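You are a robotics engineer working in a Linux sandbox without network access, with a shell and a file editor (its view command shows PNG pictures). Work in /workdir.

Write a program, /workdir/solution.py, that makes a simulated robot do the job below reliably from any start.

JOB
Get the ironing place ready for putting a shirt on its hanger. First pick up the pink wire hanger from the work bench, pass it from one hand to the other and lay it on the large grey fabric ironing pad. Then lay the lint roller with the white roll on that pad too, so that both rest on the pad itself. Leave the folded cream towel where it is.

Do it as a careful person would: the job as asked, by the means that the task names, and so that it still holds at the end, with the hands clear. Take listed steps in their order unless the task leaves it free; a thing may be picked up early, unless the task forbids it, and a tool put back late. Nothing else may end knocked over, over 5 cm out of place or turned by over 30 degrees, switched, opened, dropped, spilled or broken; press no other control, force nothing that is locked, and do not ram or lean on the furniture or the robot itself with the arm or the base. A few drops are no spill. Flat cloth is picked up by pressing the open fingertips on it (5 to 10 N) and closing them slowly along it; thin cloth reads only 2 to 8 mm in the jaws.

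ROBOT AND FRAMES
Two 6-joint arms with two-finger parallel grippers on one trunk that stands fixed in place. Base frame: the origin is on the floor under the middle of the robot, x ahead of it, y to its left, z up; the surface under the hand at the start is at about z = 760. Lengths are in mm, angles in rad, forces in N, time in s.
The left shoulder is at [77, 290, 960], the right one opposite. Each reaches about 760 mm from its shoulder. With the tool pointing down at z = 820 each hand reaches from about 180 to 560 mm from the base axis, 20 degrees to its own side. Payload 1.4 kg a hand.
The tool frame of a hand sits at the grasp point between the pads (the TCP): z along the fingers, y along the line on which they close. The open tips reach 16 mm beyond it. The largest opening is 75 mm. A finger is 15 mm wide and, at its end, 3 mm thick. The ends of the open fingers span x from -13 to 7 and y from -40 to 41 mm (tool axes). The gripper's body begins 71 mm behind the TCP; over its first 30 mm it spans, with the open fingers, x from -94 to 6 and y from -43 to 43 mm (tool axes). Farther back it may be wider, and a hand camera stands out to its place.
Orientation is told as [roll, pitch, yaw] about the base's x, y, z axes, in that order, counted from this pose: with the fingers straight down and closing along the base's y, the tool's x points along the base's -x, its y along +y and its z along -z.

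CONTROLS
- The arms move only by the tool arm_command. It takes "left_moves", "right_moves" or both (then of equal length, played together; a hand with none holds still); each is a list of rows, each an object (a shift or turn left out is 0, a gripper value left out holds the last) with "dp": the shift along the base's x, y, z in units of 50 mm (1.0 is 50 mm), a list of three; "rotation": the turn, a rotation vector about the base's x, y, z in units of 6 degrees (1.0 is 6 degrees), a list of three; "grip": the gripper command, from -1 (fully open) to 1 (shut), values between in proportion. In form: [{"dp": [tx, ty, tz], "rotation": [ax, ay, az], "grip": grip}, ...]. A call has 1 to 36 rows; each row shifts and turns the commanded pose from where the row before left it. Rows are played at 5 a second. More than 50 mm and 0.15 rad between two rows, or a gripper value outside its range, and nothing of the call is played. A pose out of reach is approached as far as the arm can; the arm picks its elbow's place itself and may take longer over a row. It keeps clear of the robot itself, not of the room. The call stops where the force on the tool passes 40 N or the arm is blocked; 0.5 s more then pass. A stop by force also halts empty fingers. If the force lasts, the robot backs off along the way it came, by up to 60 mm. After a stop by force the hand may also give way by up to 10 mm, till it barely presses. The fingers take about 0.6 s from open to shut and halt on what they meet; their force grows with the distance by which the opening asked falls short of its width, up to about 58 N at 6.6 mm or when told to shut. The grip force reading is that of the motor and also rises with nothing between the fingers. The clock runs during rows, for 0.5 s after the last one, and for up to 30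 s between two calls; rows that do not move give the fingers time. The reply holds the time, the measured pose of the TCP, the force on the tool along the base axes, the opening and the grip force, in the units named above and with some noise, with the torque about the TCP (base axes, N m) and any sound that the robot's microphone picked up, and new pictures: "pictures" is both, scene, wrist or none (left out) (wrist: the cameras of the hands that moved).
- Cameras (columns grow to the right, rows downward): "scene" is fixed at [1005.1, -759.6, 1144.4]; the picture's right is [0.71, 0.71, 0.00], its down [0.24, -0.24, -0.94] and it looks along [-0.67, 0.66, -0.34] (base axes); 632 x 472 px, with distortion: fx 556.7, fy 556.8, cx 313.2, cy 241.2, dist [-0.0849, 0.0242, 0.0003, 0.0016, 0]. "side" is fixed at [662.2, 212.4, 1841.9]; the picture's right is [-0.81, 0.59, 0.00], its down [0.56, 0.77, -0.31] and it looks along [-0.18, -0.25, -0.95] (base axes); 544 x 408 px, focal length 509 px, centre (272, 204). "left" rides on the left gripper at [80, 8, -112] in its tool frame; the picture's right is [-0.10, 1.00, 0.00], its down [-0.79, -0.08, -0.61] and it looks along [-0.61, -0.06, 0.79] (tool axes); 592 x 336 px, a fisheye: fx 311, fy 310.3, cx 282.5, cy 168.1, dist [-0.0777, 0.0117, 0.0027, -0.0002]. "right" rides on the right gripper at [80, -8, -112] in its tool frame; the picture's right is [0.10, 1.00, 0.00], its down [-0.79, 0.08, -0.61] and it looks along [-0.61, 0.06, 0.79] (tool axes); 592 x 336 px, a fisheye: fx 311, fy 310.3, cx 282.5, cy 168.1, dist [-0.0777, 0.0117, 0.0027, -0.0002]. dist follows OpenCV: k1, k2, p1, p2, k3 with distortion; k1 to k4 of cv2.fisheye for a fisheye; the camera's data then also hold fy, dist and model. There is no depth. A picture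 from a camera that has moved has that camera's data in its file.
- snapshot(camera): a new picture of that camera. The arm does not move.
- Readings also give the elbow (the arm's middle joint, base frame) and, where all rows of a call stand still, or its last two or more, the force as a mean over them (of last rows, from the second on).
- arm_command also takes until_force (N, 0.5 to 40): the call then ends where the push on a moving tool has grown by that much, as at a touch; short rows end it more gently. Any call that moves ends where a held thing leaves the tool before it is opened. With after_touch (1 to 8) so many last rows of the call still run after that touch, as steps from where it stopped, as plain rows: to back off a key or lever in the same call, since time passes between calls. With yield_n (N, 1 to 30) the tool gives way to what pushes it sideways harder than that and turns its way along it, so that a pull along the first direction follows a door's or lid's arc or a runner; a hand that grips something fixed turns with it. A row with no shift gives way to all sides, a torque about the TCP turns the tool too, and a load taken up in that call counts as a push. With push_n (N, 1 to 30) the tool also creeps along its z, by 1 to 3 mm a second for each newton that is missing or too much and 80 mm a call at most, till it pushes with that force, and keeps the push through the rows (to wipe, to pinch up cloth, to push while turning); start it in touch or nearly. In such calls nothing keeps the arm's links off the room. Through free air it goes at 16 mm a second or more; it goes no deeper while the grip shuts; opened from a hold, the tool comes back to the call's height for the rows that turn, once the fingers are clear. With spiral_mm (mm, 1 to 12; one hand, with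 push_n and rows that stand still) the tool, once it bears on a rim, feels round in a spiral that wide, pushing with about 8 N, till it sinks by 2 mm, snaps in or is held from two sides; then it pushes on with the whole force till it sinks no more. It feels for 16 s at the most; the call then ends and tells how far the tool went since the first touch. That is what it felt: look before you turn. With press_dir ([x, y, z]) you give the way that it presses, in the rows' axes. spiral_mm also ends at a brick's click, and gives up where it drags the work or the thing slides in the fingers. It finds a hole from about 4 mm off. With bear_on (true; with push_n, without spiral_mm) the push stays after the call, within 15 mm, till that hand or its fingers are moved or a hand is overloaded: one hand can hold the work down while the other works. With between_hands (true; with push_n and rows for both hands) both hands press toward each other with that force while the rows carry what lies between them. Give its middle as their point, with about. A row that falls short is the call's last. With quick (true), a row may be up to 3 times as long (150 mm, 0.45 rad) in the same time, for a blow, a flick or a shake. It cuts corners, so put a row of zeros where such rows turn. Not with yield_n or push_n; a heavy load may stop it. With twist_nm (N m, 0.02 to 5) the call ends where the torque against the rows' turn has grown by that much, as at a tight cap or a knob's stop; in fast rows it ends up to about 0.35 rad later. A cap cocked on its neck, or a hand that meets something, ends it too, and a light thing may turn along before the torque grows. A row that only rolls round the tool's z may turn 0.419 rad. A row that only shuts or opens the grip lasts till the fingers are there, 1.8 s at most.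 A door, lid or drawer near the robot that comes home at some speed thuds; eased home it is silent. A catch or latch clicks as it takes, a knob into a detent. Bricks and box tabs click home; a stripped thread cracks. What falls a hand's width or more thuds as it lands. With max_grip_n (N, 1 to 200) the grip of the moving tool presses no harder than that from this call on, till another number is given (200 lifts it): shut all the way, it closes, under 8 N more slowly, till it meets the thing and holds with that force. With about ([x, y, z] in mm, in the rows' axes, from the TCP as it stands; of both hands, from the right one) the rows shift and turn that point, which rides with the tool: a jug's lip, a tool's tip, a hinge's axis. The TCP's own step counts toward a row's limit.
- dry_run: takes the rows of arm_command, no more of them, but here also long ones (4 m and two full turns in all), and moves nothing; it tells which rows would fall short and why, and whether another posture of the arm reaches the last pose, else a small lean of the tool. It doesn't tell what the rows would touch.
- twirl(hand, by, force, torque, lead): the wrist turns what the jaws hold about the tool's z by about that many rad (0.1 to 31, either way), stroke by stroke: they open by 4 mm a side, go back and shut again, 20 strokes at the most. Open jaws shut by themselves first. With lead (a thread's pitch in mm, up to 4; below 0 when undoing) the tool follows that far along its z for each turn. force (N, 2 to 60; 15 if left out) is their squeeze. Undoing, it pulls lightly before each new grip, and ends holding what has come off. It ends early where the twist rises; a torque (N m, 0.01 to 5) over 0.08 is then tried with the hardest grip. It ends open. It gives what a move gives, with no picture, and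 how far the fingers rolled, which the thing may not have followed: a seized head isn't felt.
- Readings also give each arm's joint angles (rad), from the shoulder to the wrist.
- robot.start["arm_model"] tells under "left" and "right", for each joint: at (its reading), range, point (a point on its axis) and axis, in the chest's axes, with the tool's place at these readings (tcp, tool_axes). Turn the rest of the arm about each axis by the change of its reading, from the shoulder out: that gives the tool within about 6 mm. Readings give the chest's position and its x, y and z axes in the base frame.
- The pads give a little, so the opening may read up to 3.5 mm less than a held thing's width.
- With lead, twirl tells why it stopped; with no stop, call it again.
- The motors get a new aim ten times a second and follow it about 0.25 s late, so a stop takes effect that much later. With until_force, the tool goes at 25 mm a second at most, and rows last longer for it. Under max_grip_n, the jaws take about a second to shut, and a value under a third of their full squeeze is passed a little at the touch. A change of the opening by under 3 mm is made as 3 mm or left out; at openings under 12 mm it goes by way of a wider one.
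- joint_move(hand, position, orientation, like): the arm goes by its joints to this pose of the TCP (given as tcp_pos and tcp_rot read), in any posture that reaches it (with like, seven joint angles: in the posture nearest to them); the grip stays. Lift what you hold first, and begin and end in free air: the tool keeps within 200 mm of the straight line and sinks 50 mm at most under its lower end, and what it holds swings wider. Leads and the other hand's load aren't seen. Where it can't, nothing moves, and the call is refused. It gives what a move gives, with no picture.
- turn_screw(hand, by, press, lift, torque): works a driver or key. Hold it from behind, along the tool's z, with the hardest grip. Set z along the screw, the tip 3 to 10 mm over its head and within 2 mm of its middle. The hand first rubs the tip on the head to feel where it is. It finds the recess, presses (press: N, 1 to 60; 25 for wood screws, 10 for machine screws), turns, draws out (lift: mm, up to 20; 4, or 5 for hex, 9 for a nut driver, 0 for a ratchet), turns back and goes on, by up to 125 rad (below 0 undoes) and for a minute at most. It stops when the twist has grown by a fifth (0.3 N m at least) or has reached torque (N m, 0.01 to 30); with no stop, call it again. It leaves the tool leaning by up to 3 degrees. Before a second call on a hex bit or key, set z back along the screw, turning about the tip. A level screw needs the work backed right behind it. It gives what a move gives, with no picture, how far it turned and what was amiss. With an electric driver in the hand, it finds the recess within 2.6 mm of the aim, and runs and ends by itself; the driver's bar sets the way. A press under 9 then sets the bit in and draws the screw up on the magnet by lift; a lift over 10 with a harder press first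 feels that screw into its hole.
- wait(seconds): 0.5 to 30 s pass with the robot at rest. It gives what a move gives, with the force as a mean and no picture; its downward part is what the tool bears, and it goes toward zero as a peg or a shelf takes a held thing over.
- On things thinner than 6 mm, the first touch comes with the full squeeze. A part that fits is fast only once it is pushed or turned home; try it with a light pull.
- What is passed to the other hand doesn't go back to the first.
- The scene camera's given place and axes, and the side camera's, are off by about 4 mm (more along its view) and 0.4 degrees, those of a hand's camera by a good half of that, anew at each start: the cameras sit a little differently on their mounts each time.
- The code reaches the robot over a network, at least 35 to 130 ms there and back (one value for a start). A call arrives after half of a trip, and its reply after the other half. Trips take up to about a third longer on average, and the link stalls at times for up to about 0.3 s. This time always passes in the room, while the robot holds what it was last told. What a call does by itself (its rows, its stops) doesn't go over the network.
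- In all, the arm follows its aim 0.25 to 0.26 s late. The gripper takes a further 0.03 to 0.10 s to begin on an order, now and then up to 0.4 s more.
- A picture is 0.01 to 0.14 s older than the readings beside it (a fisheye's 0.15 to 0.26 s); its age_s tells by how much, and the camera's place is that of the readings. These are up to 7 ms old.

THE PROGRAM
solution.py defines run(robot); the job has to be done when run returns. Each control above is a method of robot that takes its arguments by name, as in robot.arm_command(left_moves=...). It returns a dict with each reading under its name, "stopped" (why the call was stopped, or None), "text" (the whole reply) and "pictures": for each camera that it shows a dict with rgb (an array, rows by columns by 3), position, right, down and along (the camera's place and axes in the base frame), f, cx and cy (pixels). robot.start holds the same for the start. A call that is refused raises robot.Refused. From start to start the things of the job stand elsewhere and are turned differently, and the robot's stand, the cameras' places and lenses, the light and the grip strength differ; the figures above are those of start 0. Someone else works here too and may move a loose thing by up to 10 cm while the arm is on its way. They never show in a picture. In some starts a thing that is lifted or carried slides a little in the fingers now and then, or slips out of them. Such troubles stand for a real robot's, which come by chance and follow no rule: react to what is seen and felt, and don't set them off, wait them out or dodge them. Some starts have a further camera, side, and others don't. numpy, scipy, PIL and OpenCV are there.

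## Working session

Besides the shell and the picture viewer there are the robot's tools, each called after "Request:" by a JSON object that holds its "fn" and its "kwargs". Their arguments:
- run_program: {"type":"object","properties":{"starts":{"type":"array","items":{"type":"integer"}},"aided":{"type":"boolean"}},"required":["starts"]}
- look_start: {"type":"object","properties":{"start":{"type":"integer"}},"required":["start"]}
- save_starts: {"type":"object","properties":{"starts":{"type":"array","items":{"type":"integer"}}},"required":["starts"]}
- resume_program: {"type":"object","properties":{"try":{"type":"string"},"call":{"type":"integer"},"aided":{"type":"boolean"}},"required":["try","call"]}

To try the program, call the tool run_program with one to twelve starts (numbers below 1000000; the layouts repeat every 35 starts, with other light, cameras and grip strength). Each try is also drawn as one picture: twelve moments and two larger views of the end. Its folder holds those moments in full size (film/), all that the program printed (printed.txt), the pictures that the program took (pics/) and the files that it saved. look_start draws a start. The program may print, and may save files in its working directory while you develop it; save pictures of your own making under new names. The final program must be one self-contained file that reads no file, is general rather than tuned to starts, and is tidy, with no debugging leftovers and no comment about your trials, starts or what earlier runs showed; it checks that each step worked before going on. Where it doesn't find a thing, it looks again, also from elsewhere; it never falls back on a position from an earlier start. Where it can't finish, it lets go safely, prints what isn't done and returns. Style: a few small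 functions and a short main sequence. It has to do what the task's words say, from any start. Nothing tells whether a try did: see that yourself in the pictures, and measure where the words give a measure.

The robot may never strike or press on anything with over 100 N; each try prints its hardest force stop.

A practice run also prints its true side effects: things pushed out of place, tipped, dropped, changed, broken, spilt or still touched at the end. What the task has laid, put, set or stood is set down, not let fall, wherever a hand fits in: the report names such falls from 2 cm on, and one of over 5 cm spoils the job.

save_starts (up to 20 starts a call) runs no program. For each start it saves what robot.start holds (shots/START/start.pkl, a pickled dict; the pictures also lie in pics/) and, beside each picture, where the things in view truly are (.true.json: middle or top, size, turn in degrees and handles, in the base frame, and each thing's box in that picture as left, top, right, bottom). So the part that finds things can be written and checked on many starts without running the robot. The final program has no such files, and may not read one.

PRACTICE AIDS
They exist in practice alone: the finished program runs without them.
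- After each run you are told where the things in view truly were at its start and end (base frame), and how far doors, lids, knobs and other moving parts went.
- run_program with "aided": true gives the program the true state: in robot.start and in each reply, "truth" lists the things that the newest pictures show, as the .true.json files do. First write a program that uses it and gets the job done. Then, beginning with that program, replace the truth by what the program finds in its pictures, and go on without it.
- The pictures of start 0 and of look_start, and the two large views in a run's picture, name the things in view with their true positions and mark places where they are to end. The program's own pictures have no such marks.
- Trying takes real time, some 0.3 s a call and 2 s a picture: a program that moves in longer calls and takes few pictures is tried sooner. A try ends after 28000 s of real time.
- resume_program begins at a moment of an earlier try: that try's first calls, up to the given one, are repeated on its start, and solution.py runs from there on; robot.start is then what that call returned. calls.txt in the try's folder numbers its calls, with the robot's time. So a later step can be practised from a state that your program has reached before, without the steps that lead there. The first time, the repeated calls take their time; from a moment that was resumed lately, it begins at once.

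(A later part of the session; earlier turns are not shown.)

```bash
cd /workdir && ls && cat src/a_head.py && cat src/b_see.py
```

```text
cam.py
dev.py
ed.py
exp1.py
kin.py
mont.py
pics
runs
sheet.py
shots
solution.py
src
start0
summ.py
t1.py
t2.py
t3.py
t4.py
v
"""Pass the pink wire hanger from hand to hand and lay it on the ironing pad, then lay the lint roller beside it.

Poses are 4 x 4 matrices in the base frame (mm). Things are found by fitting their outline to a picture.
A pose fitted in a hand's picture shares that hand's reading error, so the hand is steered by it directly.
"""
import itertools
import re
from types import SimpleNamespace

import cv2
import numpy as np
from scipy.ndimage import gaussian_filter, map_coordinates, maximum_filter
from scipy.spatial.transform import Rotation

BENCH_Z = 760.0
UP = np.array([0.0, 0.0, 1.0])


class Unfinished(Exception):
    """A step could not be done."""


# ---------------------------------------------------------------- geometry

def shift(x=0.0, y=0.0, z=0.0):
    pose = np.eye(4)
    pose[:3, 3] = x, y, z
    return pose


def turn(axis, degrees):
    pose = np.eye(4)
    pose[:3, :3] = Rotation.from_euler(axis, degrees, degrees=True).as_matrix()
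    return pose


def apply(pose, points):
    return np.asarray(points, float) @ pose[:3, :3].T + pose[:3, 3]


def nudged(pose, step):
    """The pose shifted by step[:3] and turned about its own origin by step[3:], in base axes."""
    new = shift(*(pose[:3, 3] + step[:3]))
    new[:3, :3] = Rotation.from_rotvec(step[3:]).as_matrix() @ pose[:3, :3]
    return new


def step_between(start, end):
    return np.r_[end[:3, 3] - start[:3, 3], Rotation.from_matrix(end[:3, :3] @ start[:3, :3].T).as_rotvec()]


def heading(pose):
    return np.degrees(np.arctan2(-pose[0, 1], pose[1, 1]))


def levelled(pose):
    return shift(*pose[:3, 3]) @ turn("z", heading(pose))


def unit(vectors):
    return vectors / (np.linalg.norm(vectors, axis=-1, keepdims=True) + 1e-9)


def along_line(corners, spacing):
    """Points about `spacing` apart on a flat polyline, and the line's direction at each."""
    corners = np.c_[np.asarray(corners, float), np.zeros(len(corners))]
    points, directions = [], []
    for a, b in zip(corners, corners[1:]):
        count = max(1, round(np.linalg.norm(b - a) / spacing))
        points.append(a + np.outer((np.arange(count) + 0.5) / count, b - a))
        directions.append(np.tile(unit(b - a), (count, 1)))
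    return np.vstack(points), np.vstack(directions)


# ---------------------------------------------------------------- pictures

WOOD = (0.23, -0.36)


class View:
    """A picture as log colours (red/green, blue/green, brightness), balanced on the bench's wood."""

    def __init__(self, picture, tool=None, opening=0.0):
        self.camera, self.tool = picture, tool
        self.eye = np.asarray(picture["position"], float)
        self.axes = np.array([picture[k] for k in ("right", "down", "along")], float)
        rgb = cv2.GaussianBlur(np.asarray(picture["rgb"], np.float32), (0, 0), 0.7) + 4
        red, green, blue = np.moveaxis(np.log(rgb), 2, 0)
        self.colour = np.dstack([red - green, blue - green, np.log(rgb.mean(2))])
        wood = (likeness(self.colour, WOOD, 0.22) > 0) & (self.colour[..., 2] > 4)
        self.colour -= np.median(self.colour[wood], 0) - (*WOOD, 0) if wood.mean() > 0.02 else (0, 0, 4.8)
        self.clear = np.ones(red.shape, np.uint8)
        if tool is not None:
            self.mask_gripper(opening / 2)

    def mask_gripper(self, half):
        finger = [(x, half + y, z) for xs, ys, z in (((9, -13), (-2, 5), 18), ((9, -45), (-2, 29), -62))
                  for x in xs for y in ys]
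        body = [(x, y, z) for x, z in ((-12, -64), (-70, -62), (0, -92)) for y in (-64, -20, 20, 64)]
        for part in (np.array(finger), np.array(finger) * (1, -1, 1), body):
            outline = cv2.convexHull(self.project(apply(self.tool, part)).astype(np.int32))
            cv2.fillConvexPoly(self.clear, outline, 0)
        rows, columns = np.indices(self.clear.shape)
        self.clear[np.hypot(columns - self.camera["cx"], rows - self.camera["cy"]) > 0.97 * self.camera["f"]] = 0

    def project(self, points):
        camera = self.camera
        x, y, z = np.moveaxis((points - self.eye) @ self.axes.T, -1, 0)
        k = np.r_[camera["dist"], 0] if camera.get("dist") is not None else np.zeros(5)
        radius = np.hypot(x, y) + 1e-9
        angle = np.arctan2(radius, z)
        if camera.get("model") == "fisheye":
            scale = angle * np.polyval([k[3], k[2], k[1], k[0], 1], angle ** 2) / radius
            u, v = x * scale, y * scale
        else:
            scale = np.tan(np.minimum(angle, 1.1)) / radius
            x, y = x * scale, y * scale
            r2 = x * x + y * y
            radial = np.polyval([k[4], k[1], k[0], 1], r2)
            u = x * radial + 2 * k[2] * x * y + k[3] * (r2 + 2 * x * x)
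            v = y * radial + 2 * k[3] * x * y + k[2] * (r2 + 2 * y * y)
        return np.stack([camera["f"] * u + camera["cx"], camera.get("fy", camera["f"]) * v + camera["cy"]], -1)

    @staticmethod
    def sample(image, pixels):
        pixels = pixels.astype(np.float32)
        return cv2.remap(image.astype(np.float32), pixels[..., 0], pixels[..., 1], cv2.INTER_LINEAR)

    def shows(self, pixels):
        return self.sample(self.clear, pixels) > 0.99


def ramp(value, low, high):
    return np.clip((value - low) / (high - low), 0, 1)


def likeness(colour, chroma, spread):
    return ramp(np.hypot(colour[..., 0] - chroma[0], colour[..., 1] - chroma[1]), spread, 0)


def pinkness(colour):
    return likeness(colour, (0.45, 0.03), 0.6) * ramp(colour[..., 2], -1.8, -1.1)


def greyness(colour):
    return ramp(likeness(colour, (0.02, -0.03), 1), 0.72, 0.88) * ramp(colour[..., 2], -1.8, -1.2)


def woodness(colour):
    return ramp(colour[..., 0] - colour[..., 1], 0, 0.7)


def patch(xs, ys):
    return np.array([(x, y, 0.0) for x in xs for y in ys])


# ---------------------------------------------------------------- the things
# layers(): pairs of a map of the picture and the flat set of points that should lie on it, for the search.
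# outline(): points, directions and wire radius as seen from `eye`, for the fine fit.
# cue(): how well the colours on, just inside and just outside of the outline agree with the thing.

class Hanger:
    """Origin at the middle of the bar, x toward the hook, y along the bar."""
    name = "hanger"
    levels = (BENCH_Z + 10, BENCH_Z + 35, BENCH_Z + 58)
    slack = (20.0, 0.12)
    size, cell, turn_step, unseen = 215, 3.0, 4, 0.05
    half = [(0, 183), (2.2, 194), (10.7, 200), (22, 197.8), (32, 185.7), (91.5, 50), (120, 0)]
    hook = [(120, 0), (140, 0), (172.5, 22), (184.5, 23), (196, 16.5), (202.5, 4), (200, -10.5), (189, -21), (174, -22)]
    frame = [(x, -y) for x, y in half[::-1]] + half
    points, directions = map(np.vstack, zip(along_line(frame, 6), along_line(hook, 6)))

    def layers(self, view):
        pink = pinkness(view.colour)
        width = 9 if view.tool is None else 23
        ridge = cv2.morphologyEx(pink, cv2.MORPH_TOPHAT, np.ones((width, width), np.uint8))
        return [(cv2.dilate(ramp(ridge, 0.06, 0.3) * ramp(pink, 0.4, 0.6), np.ones((3, 3), np.uint8)), self.points)]

    def outline(self, eye):
        return self.points, self.directions, 2.6

    @staticmethod
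    def cue(on, inside, outside):
        return (pinkness(on) - np.maximum(pinkness(inside), pinkness(outside))) / 0.2


class Pad:
    """Origin at the middle of the top face, y along the long side."""
    name = "pad"
    levels = (BENCH_Z + 14,)
    slack = (0.0, 0.0)
    size, cell, turn_step, unseen = 290, 5.0, 5, 0.4
    half_size = np.array([158.5, 188.5])
    corners = half_size * [(1, 1), (-1, 1), (-1, -1), (1, -1), (1, 1)]
    points, directions = along_line(corners, 10)

    def layers(self, view):
        inside = patch(np.linspace(-140, 140, 9), np.linspace(-170, 170, 9))
        return [(greyness(view.colour), inside), (ramp(woodness(view.colour), 0.4, 0.7), self.points * 1.12)]

    def outline(self, eye):
        faces_eye = np.sum(np.cross(self.directions, UP) * (eye - self.points), 1) > 0
        return self.points - np.outer(faces_eye, 12 * UP), self.directions, 0.0

    @staticmethod
    def cue(on, inside, outside):
        return (woodness(outside) - woodness(inside)) / 0.43 * (woodness(inside) < 0.5)


class Roller:
    """Origin at the middle of its axis, y toward the end of the handle."""
    name = "roller"
    levels = (BENCH_Z + 26, BENCH_Z + 40)
    slack = (6.0, 0.03)
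    size, cell, turn_step, unseen = 135, 4.0, 8, 0.25
    radius, roll = 25.3, (-107.0, -6.0)
    handle = (-4, 8, 22, 45, 65, 95), (15.0, 12.5, 11.5, 13.3, 14.5, 13.5)

    def layers(self, view):
        grey, light = greyness(view.colour), view.colour[..., 2]
        ground = np.maximum(ramp(woodness(view.colour), 0.5, 0.7), 0.8 * grey * ramp(light, 0.15, -0.05))
        beside = np.vstack([patch((-64, -42, 42, 64), range(-100, -10, 16)), patch((-48, -30, 30, 48), range(20, 110, 16))])
        return [(grey * (0.3 + 0.7 * ramp(light, -0.05, 0.2)), patch((-14, 0, 14), range(-95, -15, 8))),
                (grey * (0.4 + 0.6 * ramp(light, 0.15, -0.1)), patch((0,), range(15, 100, 6))), (ground, beside)]

    def outline(self, eye):
        distance = np.hypot(eye[0], eye[2])
        axis, toward = np.array([0.0, 1.0, 0.0]), eye * (1, 0, 1) / distance
        sideways = np.cross(axis, toward)

        def surface(y, radius, angle):
            return y * axis + radius * (np.cos(angle) * toward + np.sin(angle) * sideways)

        def flank(ys, radii, way):
            return [surface(y, r, way * np.arccos(min(r / distance, 0.95))) for y, r in zip(ys, radii)][::way]

        def rim(y, way):
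            edge = np.arccos(min(self.radius / distance, 0.95))
            last = 2 * np.pi - edge if way * (eye[1] - y) > 0 else -edge
            return [surface(y, self.radius, way * angle) for angle in np.linspace(edge, last, 14)]

        roll = np.linspace(*self.roll, 16), [self.radius] * 16
        handle = np.r_[6:96:6], np.interp(np.r_[6:96:6], *self.handle)
        outward = unit(np.cross(eye - 95 * axis, sideways))
        tip = [95 * axis + 13.5 * (np.cos(a) * sideways + np.sin(a) * outward) for a in np.linspace(0.2, np.pi - 0.2, 8)]
        lines = [flank(*handle, 1), tip, flank(*handle, -1),
                 flank(*roll, 1), rim(self.roll[1], 1), flank(*roll, -1), rim(self.roll[0], -1)]
        points = np.vstack([(np.array(line[1:]) + line[:-1]) / 2 for line in lines])
        directions = unit(np.vstack([np.diff(line, axis=0) for line in lines]))
        crossing = points + (eye - points) * ((self.roll[1] - points[:, 1]) / (eye[1] - points[:, 1] + 1e-6))[:, None]
        handle_on_roll = (points[:, 1] > 0) & (np.hypot(crossing[:, 0], crossing[:, 2]) < self.radius + 3)
        rim_on_handle = (np.abs(points[:, 1] - self.roll[1]) < 0.1) & (np.abs(points @ sideways) < 14)
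        keep = ~(handle_on_roll | rim_on_handle)
        return points[keep], directions[keep], 0.0

    @staticmethod
    def cue(on, inside, outside):
        tint = (woodness(outside) - woodness(inside)) / 0.45
        shade = 0.6 * np.tanh(np.abs(outside - inside)[..., 2] / 0.25)
        return (tint + shade * (1 - 0.6 * ramp(woodness(outside), 0.3, 0.6))) * ramp(woodness(inside), 0.55, 0.3)


HANGER, PAD, ROLLER = Hanger(), Pad(), Roller()


# ---------------------------------------------------------------- finding a thing in a picture

def search(thing, view, layers, plane, reach, turns, count):
    """The best template matches in the given plane, within `reach` of its origin."""
    ticks = np.arange(-(reach + thing.size), reach + thing.size + 1, thing.cell)
    grid = np.stack(np.meshgrid(ticks, ticks, [0.0], indexing="ij"), -1)[:, :, 0]
    pixels = view.project(apply(plane, grid))
    seen, half = view.shows(pixels), int(thing.size / thing.cell)

    def match(flat, points, angle):
        kernel = np.zeros((2 * half + 1, 2 * half + 1), np.float32)
        cells = np.round(apply(turn("z", angle), points) / thing.cell).astype(int) + half
        np.add.at(kernel, (cells[:, 0], cells[:, 1]), 1 / len(points))
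        return cv2.matchTemplate(flat, kernel, cv2.TM_CCORR)

    scores, seeds = 1.0, []
    for image, points in layers:
        flat = cv2.GaussianBlur(np.where(seen, view.sample(image, pixels), np.float32(thing.unseen)), (0, 0), 1.2)
        scores = scores * np.array([match(flat, points, angle) for angle in turns])
    for _ in range(count):
        k, i, j = np.unravel_index(scores.argmax(), scores.shape)
        seeds.append(plane @ shift(ticks[i + half], ticks[j + half]) @ turn("z", turns[k]))
        alike = np.abs((np.array(turns) - turns[k] + 180) % 360 - 180) < 20
        scores[alike, max(i - 10, 0):i + 11, max(j - 10, 0):j + 11] = -np.inf
    return seeds


def trace(thing, view, pose, span):
    """Look across the expected outline, `span` pixels each way, for the real one."""
    points, directions, radius = thing.outline(apply(np.linalg.inv(pose), view.eye))
    places = apply(pose, points)
    pixels = view.project(places)
    normals = unit(view.project(apply(pose, points + directions)) - pixels)[:, ::-1] * (-1, 1)
    flank = 1.8 + 1.15 * radius * view.camera["f"] / np.linalg.norm(places - view.eye, axis=1)
    offsets = np.arange(-span, span + 0.1, 0.5)

    def across(side):
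        return pixels[:, None] + normals[:, None] * (offsets + side * flank[:, None])[..., None]

    cue = thing.cue(*(view.sample(view.colour, across(side)) for side in (0, -1, 1)))
    cue = gaussian_filter(cue * view.shows(across(-1)) * view.shows(across(1)), (0, 1.2))
    best = np.argmax(cue * (1 - 0.4 * (offsets / span) ** 2), 1)
    peak = cue[np.arange(len(cue)), best]
    near = np.abs(offsets - offsets[best, None]) <= flank[:, None]
    top = np.clip(cue - 0.7 * peak[:, None], 0, None) * near
    offset = top @ offsets / (top.sum(1) + 1e-9)
    seen = view.shows(across(-1))[:, 2 * span] & view.shows(across(1))[:, 2 * span]
    return SimpleNamespace(points=points, normals=normals, pixels=pixels + normals * offset[:, None], offset=offset,
                           strength=np.clip(peak * 2.5 - 0.5, 0, 1), seen=seen)


def fit(thing, view, layers, seed):
    """Refine a pose on the picture, keeping near the seed's height and tilt where the picture says little."""
    height, tilt = 5.0, 0.01
    if view.tool is not None:
        height, tilt = 10 + 0.05 * np.linalg.norm(seed[:2, 3] - view.tool[:2, 3]), 0.05
    spread = np.r_[60, 60, np.hypot(height, thing.slack[0]), [np.hypot(tilt, thing.slack[1])] * 2, 0.3]
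    probes = np.diag([0.1] * 3 + [0.001] * 3)
    pose = seed
    for span in (16, 12, 8, 5, 4, 3) if view.tool is not None else (9, 6, 4, 3, 3):
        edge = trace(thing, view, pose, span)

        def misses(candidate):
            return np.sum((view.project(apply(candidate, edge.points)) - edge.pixels) * edge.normals, 1)

        slopes = np.array([(misses(nudged(pose, p)) - misses(pose)) / p.sum() for p in probes]).T
        for scale in (0.6 * span, 0.3 * span, 0.2 * span):
            miss = misses(pose)
            weighted = slopes.T * edge.strength / (1 + (miss / max(scale, 1.0)) ** 2) ** 2 / (2 + 0.3 * span) ** 2
            information = weighted @ slopes + np.diag(spread ** -2.0)
            pose = nudged(pose, -np.linalg.solve(information, weighted @ miss + step_between(seed, pose) / spread ** 2))
    edge = trace(thing, view, pose, 4)
    support = edge.strength * edge.seen * np.exp(-(edge.offset / 2) ** 2)
    strain = np.sum((step_between(seed, pose) / spread) ** 2)
    score = support.sum() / max(edge.seen.sum(), 0.3 * len(support)) * np.exp(-max(strain - 9, 0) / 30)
    for image, points in layers:
        pixels = view.project(apply(pose, points))[None]
        seen = view.shows(pixels)
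        score *= ramp((view.sample(image, pixels)[seen].sum() + 0.3) / (seen.sum() + 1), 0, 0.3)
    return SimpleNamespace(pose=pose, score=score, seen=edge.seen.mean(), view=view,
                           error=np.sqrt(np.diag(np.linalg.inv(information))))


def locate(thing, view, guess=None):
    """The best fit of the thing in this view: near the guess, or anywhere on the bench."""
    layers = thing.layers(view)
    if guess is not None:
        seeds = [guess] + search(thing, view, layers, guess, 45, np.arange(-3, 4) * thing.turn_step, 2)
    else:
        turns = np.arange(-90, 90, thing.turn_step) if thing is PAD else np.arange(-180, 180, thing.turn_step)
        seeds = [seed for z in thing.levels for seed in search(thing, view, layers, shift(450, 0, z), 560, turns, 4)]
    return max((fit(thing, view, layers, seed) for seed in seeds), key=lambda found: found.score * found.seen ** 0.3)
```

```bash
cd /workdir && cat exp1.py kin.py dev.py mont.py sheet.py ed.py cam.py; ls runs
```

```text
import numpy as np, pickle
from scipy.spatial.transform import Rotation as Ro
DOWN=np.diag([-1.,1,-1])
np.set_printoptions(precision=1,suppress=True)
def rot(ax,deg): return Ro.from_euler(ax,deg,degrees=True).as_matrix()
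class B:
    def __init__(s,robot): s.r=robot; s.st=robot.start; s.log=[('start',robot.start)]
    def pose(s,h): return np.array(s.st[h+'_tcp_pos']),Ro.from_euler('xyz',s.st[h+'_tcp_rot']).as_matrix()@DOWN
    def cmd(s,tag,**k):
        s.st=s.r.arm_command(**k); s.log.append((tag,s.st))
        print(tag,s.st['t'],s.st['stopped'],*[(h[0],s.st[h+'_tcp_pos'],np.degrees(s.st[h+'_tcp_rot']),s.st[h+'_ft_force'],s.st[h+'_width'],s.st[h+'_finger_force']) for h in ('left','right') if h+'_moves' in k])
    def move(s,tag,h,p,R,grip=None,step=25,**k):
        P,Q=s.pose(h); d=np.array(p)-P; w=Ro.from_matrix(R@Q.T).as_rotvec()
        n=int(min(34,max(2,np.ceil(np.linalg.norm(d)/step),np.ceil(np.linalg.norm(w)/0.11))))
        row={'dp':list(d/n/50),'rotation':list(np.degrees(w)/n/6)}
        if grip is not None: row['grip']=grip
        print('  want',np.array(p),np.degrees(Ro.from_matrix(R@DOWN).as_euler('xyz')))
        s.cmd(tag,**{h+'_moves':[row]*n+[{}]*2},**k)
    def grip(s,tag,h,g,**k): s.cmd(tag,**{h+'_moves':[{'grip':g}]*4},**k)
    def look(s,tag,cams=('scene','side','left','right')):
        for c in cams:
            if c in s.r.start['pictures']: s.log.append((tag+'_'+c,s.r.snapshot(camera=c)))

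def tr(b,name):
    for t,st in b.log[::-1]:
        for x in st.get('truth',[]) or []:
            if x['name']==name: return x
def show(b,tag):
    print('   TRUTH',tag,[(n,tr(b,n)['centre'],tr(b,n)['yaw'],tr(b,n)['tilt']) for n in ('wire hanger','lint roller','ironing pad')])
def run(robot):
    b=B(robot)
    hc=np.array(tr(b,'wire hanger')['centre']); pad=np.array(tr(b,'ironing pad')['centre'])
    bar=hc+[-91,0,0]
    try:
        R=rot('y',-8)@rot('x',15)@rot('z',90)@DOWN
        g=bar+[0,-155,0]
        b.move('hover','right',g-R[:,2]*100,R,grip=-0.1); b.look('hover',('right',)); show(b,'hover')
        b.move('near','right',g-R[:,2]*40,R); b.look('near',('right',)); show(b,'near')
        b.move('at','right',g,R); b.look('at',('right',)); show(b,'at')
        b.grip('shut','right',1)
        b.move('lift','right',g+[0,0,70],R); b.look('lift',('right','scene')); show(b,'lift')
        g=np.array([380,-130,890]); 
        b.move('mid','right',g,R); b.look('mid'); show(b,'mid')
        L=rot('x',-15)@rot('z',-90)@DOWN
        gl=b.pose('right')[0]+[0,185,0]
        b.move('lhover','left',gl-L[:,2]*90,L,grip=-0.6); b.look('lhover',('left',))
        b.move('lnear','left',gl-L[:,2]*40,L); b.look('lnear',('left',))
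        b.move('lat','left',gl-L[:,2]*0,L); b.look('lat',('left',)); show(b,'lat')
        b.grip('lshut','left',1)
        b.grip('ropen','right',0)
        b.move('rback','right',g-R[:,2]*70,R); b.look('rback',('left','right')); show(b,'rback')
        b.move('raway','right',[200,-520,980],DOWN)
        L=rot('z',30)@L
        gl=pad+[-31-15,26,60]
        b.move('over','left',gl,L); b.look('over',('left','scene')); show(b,'over')
        b.move('down','left',gl-[0,0,45],L,step=10,until_force=6)
        b.grip('lopen','left',0)
        b.move('up','left',gl+[0,0,120],L); b.look('up',('left','scene','side')); show(b,'up')
        r=tr(b,'lint roller'); c=np.array(r['centre']); a=np.array(r['handles'][0])-c; a[2]=0; a/=np.linalg.norm(a)
        g=c+30*a
        yaw=np.degrees(np.arctan2(-abs(a[1]),-a[0]*np.sign(a[1])))
        lean=max(10,(np.hypot(g[0]-60,g[1]-300)-450)/4.5)
        L=rot('z',yaw)@rot('y',-lean)@DOWN
        b.move('rhover','left',g-L[:,2]*110,L,grip=-0.5); b.look('rhover',('left',)); show(b,'rhover')
        b.move('rnear','left',g-L[:,2]*50,L); b.look('rnear',('left',)); show(b,'rnear')
        b.move('rat','left',g+[0,0,2],L); b.look('rat',('left',)); show(b,'rat')
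        b.grip('rshut','left',1)
        b.move('rlift','left',g+[0,0,90],L); b.look('rlift',('left','scene')); show(b,'rlift')
        L=rot('z',-60)@rot('y',-lean)@DOWN
        a2=np.array([0.5,-0.866,0])*(-np.sign(a[1]))
        mid=pad+[-31,0,0]+48*np.array([-0.866,-0.5,0])+20*np.array([0.5,-0.866,0])
        g=mid+88*a2; g[2]=800
        b.move('rover','left',g+[0,0,70],L); b.look('rover',('left','scene')); show(b,'rover')
        b.move('rlow','left',g+[0,0,20],L); b.look('rlow',('left',)); show(b,'rlow')
        b.move('rdown','left',g-[0,0,8],L,step=10,until_force=5); b.look('rdown',('left',)); show(b,'rdown')
        b.grip('ropen','left',-0.3)
        b.move('rup','left',g-L[:,2]*110,L); b.look('rup',('left','scene')); show(b,'rup')
        b.st=robot.wait(seconds=5); b.look('end',('side',)); show(b,'end')
    finally:
        pickle.dump(b.log,open('log.pkl','wb'))
import numpy as np
from scipy.spatial.transform import Rotation as Ro
from scipy.optimize import least_squares
DOWN=np.diag([-1.,1,-1])
class Arm:
    def __init__(s,start,side):
        m=start['arm_model'][side]; s.idx=[0,1,3,4,5,6]
        s.at=np.array(m['at'])[s.idx]; s.rng=np.array(m['range'])[s.idx]
        s.pt=np.array(m['point'])[s.idx]+np.array(start['chest position']); s.ax=np.array(m['axis'])[s.idx]
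        s.ax/=np.linalg.norm(s.ax,axis=1)[:,None]
        s.tcp=np.array(m['tcp'])+np.array(start['chest position']); s.R=np.array(m['tool_axes']).T
    def fk(s,q):
        R=np.eye(3); t=np.zeros(3); pts=[];axs=[]
        for i in range(6):
            pts.append(R@s.pt[i]+t); axs.append(R@s.ax[i])
            Ri=Ro.from_rotvec(s.ax[i]*(q[i]-s.at[i])).as_matrix()
            t=t+R@(s.pt[i]-Ri@s.pt[i]); R=R@Ri
        return R@s.tcp+t,R@s.R,np.array(pts),np.array(axs)
    def ik(s,p,R,q=None):
        q=s.at.copy() if q is None else q.copy()
        for it in range(60):
            P,Q,pts,axs=s.fk(q)
            e=np.r_[p-P,200*Ro.from_matrix(R@Q.T).as_rotvec()]
            if np.abs(e).max()<0.1: break
            J=np.r_[np.cross(axs,P-pts).T,200*axs.T]
            dq=np.linalg.solve(J.T@J+100*np.eye(6),J.T@e)
            dq*=min(1,0.4/np.abs(dq).max())
            q=np.clip(q+dq,s.rng[:,0],s.rng[:,1])
        return q,np.linalg.norm(e)
import sys,pickle,glob,json,time,numpy as np,cv2
exec(open('/workdir/src/a_head.py').read()); exec(open('/workdir/src/b_see.py').read())
from cam import load,truth
from mont import mont
np.set_printoptions(precision=1,suppress=True,linewidth=170)
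DOWN=np.diag([-1.,1,-1,1])
def toolpose(st,h): return shift(*st[h+'_tcp_pos'])@turn('xyz',np.degrees(st[h+'_tcp_rot']))@DOWN
def mkview(st,c,p):
    return View(p,toolpose(st,c),st[c+'_width']) if c in('left','right') else View(p)
def tpose(thing,T):
    t=T[{'hanger':'wire hanger','pad':'ironing pad','roller':'lint roller'}[thing.name]]
    c=np.array(t['centre'])
    if thing.name=='hanger': return shift(*c)@turn('z',t['yaw']-90)@shift(-91.5)
    if thing.name=='pad': return shift(*c)@shift(z=7)@turn('z',t['yaw']-90)
    a=np.array(t['handles'][0])-c; y=t['yaw']-90
    if np.array([-np.sin(np.radians(y)),np.cos(np.radians(y))])@a[:2]<0: y+=180
    return shift(*c)@turn('z',y)
def draw(view,fits,txt='',sc=1):
    im=cv2.resize(view.camera['rgb'][:,:,::-1].copy(),None,fx=sc,fy=sc,interpolation=cv2.INTER_CUBIC)
    for thing,pose in fits:
        e=trace(thing,view,pose,4); px=view.project(apply(pose,e.points))
        for p,s,v,o in zip(px,e.strength,e.seen,e.offset):
            if np.abs(p).max()<2000: cv2.circle(im,tuple(np.round((p*sc+(sc-1)/2)*16).astype(int).tolist()),16,(0,255,0) if v and s*np.exp(-(o/2)**2)>.5 else (0,0,255) if v else (255,100,0),-1,cv2.LINE_AA,4)
    cv2.putText(im,txt,(5,15),0,0.5,(0,255,255),1,cv2.LINE_AA)
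    return im
def logviews(run):
    L=pickle.load(open(f'/workdir/runs/{run}/log.pkl','rb')); T={}
    for t,s in L:
        if 'left_width' in s: st=s
        for x in s.get('truth',[]) or []: T[x['name']]=x
        for c,p in s.get('pictures',{}).items(): yield t,c,mkview(st,c,p),dict(T)
import cv2,sys,numpy as np
def mont(files,cols,out,scale=1.0,size=None):
    ims=[cv2.imread(f) if isinstance(f,str) else f for f in files]
    if size is None:
        h=max(i.shape[0] for i in ims); w=max(i.shape[1] for i in ims)
    else: w,h=size
    rows=(len(ims)+cols-1)//cols
    M=np.zeros((rows*h,cols*w,3),np.uint8)
    for k,i in enumerate(ims):
        if size is not None: i=cv2.resize(i,size,interpolation=cv2.INTER_AREA)
        M[k//cols*h:k//cols*h+i.shape[0],k%cols*w:k%cols*w+i.shape[1]]=i
    if scale!=1: M=cv2.resize(M,None,fx=scale,fy=scale,interpolation=cv2.INTER_AREA if scale<1 else cv2.INTER_CUBIC)
    cv2.imwrite(out,M)
if __name__=='__main__':
    mont(sys.argv[4:],int(sys.argv[2]),sys.argv[1],float(sys.argv[3]))
import pickle,sys,cv2
from mont import mont
def sheet(runs,tags,cols,out='v/a.png',size=None,scale=1):
    ims=[]
    for r in runs:
        L=pickle.load(open(f'runs/{r}/log.pkl','rb'))
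        for t,s in L:
            for c,p in s.get('pictures',{}).items():
                if t in tags:
                    im=p['rgb'][:,:,::-1].copy(); cv2.putText(im,r+' '+t,(5,15),0,0.6,(0,255,0),2); ims.append(im)
    mont(ims,cols,out,scale,size)
class Ed:
    def __init__(s,f): s.f=f; s.s=open(f).read()
    def rep(s,a,b):
        assert s.s.count(a)==1,(s.s.count(a),a)
        s.s=s.s.replace(a,b); s.save()
    def between(s,a,b,new):
        assert s.s.count(a)==1,(s.s.count(a),a)
        i=s.s.index(a); j=s.s.index(b,i) if b else len(s.s); s.s=s.s[:i]+new+s.s[j:]; s.save()
    def save(s): open(s.f,'w').write(s.s)
import numpy as np, cv2, pickle, json, glob
def load(i): return pickle.load(open(f'shots/{i}/start.pkl','rb'))
def truth(i):
    T={}
    for f in glob.glob(f'shots/{i}/pics/*.true.json'):
        for t in json.load(open(f))['things']: T[t['name']]=t
    return T
def loadpic(path):
    p=json.load(open(path.replace('.png','.json')))
    for k in ('position','right','down','along','dist'):
        if k in p: p[k]=np.array(p[k],float)
    p['rgb']=cv2.imread(path)[:,:,::-1].copy()
    return p
def project(p,P):
    P=np.asarray(P,float)
    q=(P-p['position'])@np.array([p['right'],p['down'],p['along']]).T
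    x,y,z=q[...,0],q[...,1],q[...,2]
    if p.get('model')=='fisheye':
        r=np.hypot(x,y)+1e-9; t=np.arctan2(r,z); k=p['dist']
        td=t*(1+k[0]*t**2+k[1]*t**4+k[2]*t**6+k[3]*t**8)
        a,b=x/r*td,y/r*td
    else:
        z=np.maximum(z,1e-3)
        a,b=x/z,y/z
        if p.get('dist') is not None:
            k1,k2,p1,p2,k3=p['dist']; r2=a*a+b*b; g=1+k1*r2+k2*r2**2+k3*r2**3
            a,b=a*g+2*p1*a*b+p2*(r2+2*a*a),b*g+p1*(r2+2*b*b)+2*p2*a*b
    return np.stack([p['f']*a+p['cx'],p.get('fy',p['f'])*b+p['cy']],-1)
def ortho(p,z,x0,x1,y0,y1,res=1.0):
    xs=np.arange(x1,x0,-res); ys=np.arange(y1,y0,-res)
    X,Y=np.meshgrid(xs,ys,indexing='ij')
    uv=project(p,np.stack([X,Y,np.full_like(X,z)],-1)).astype(np.float32)
    return cv2.remap(p['rgb'],uv[...,0],uv[...,1],cv2.INTER_CUBIC)
003_start1
004_start0
004_start17
004_start3
004_start9
005_start3
006_start3
007_start12
007_start30
```

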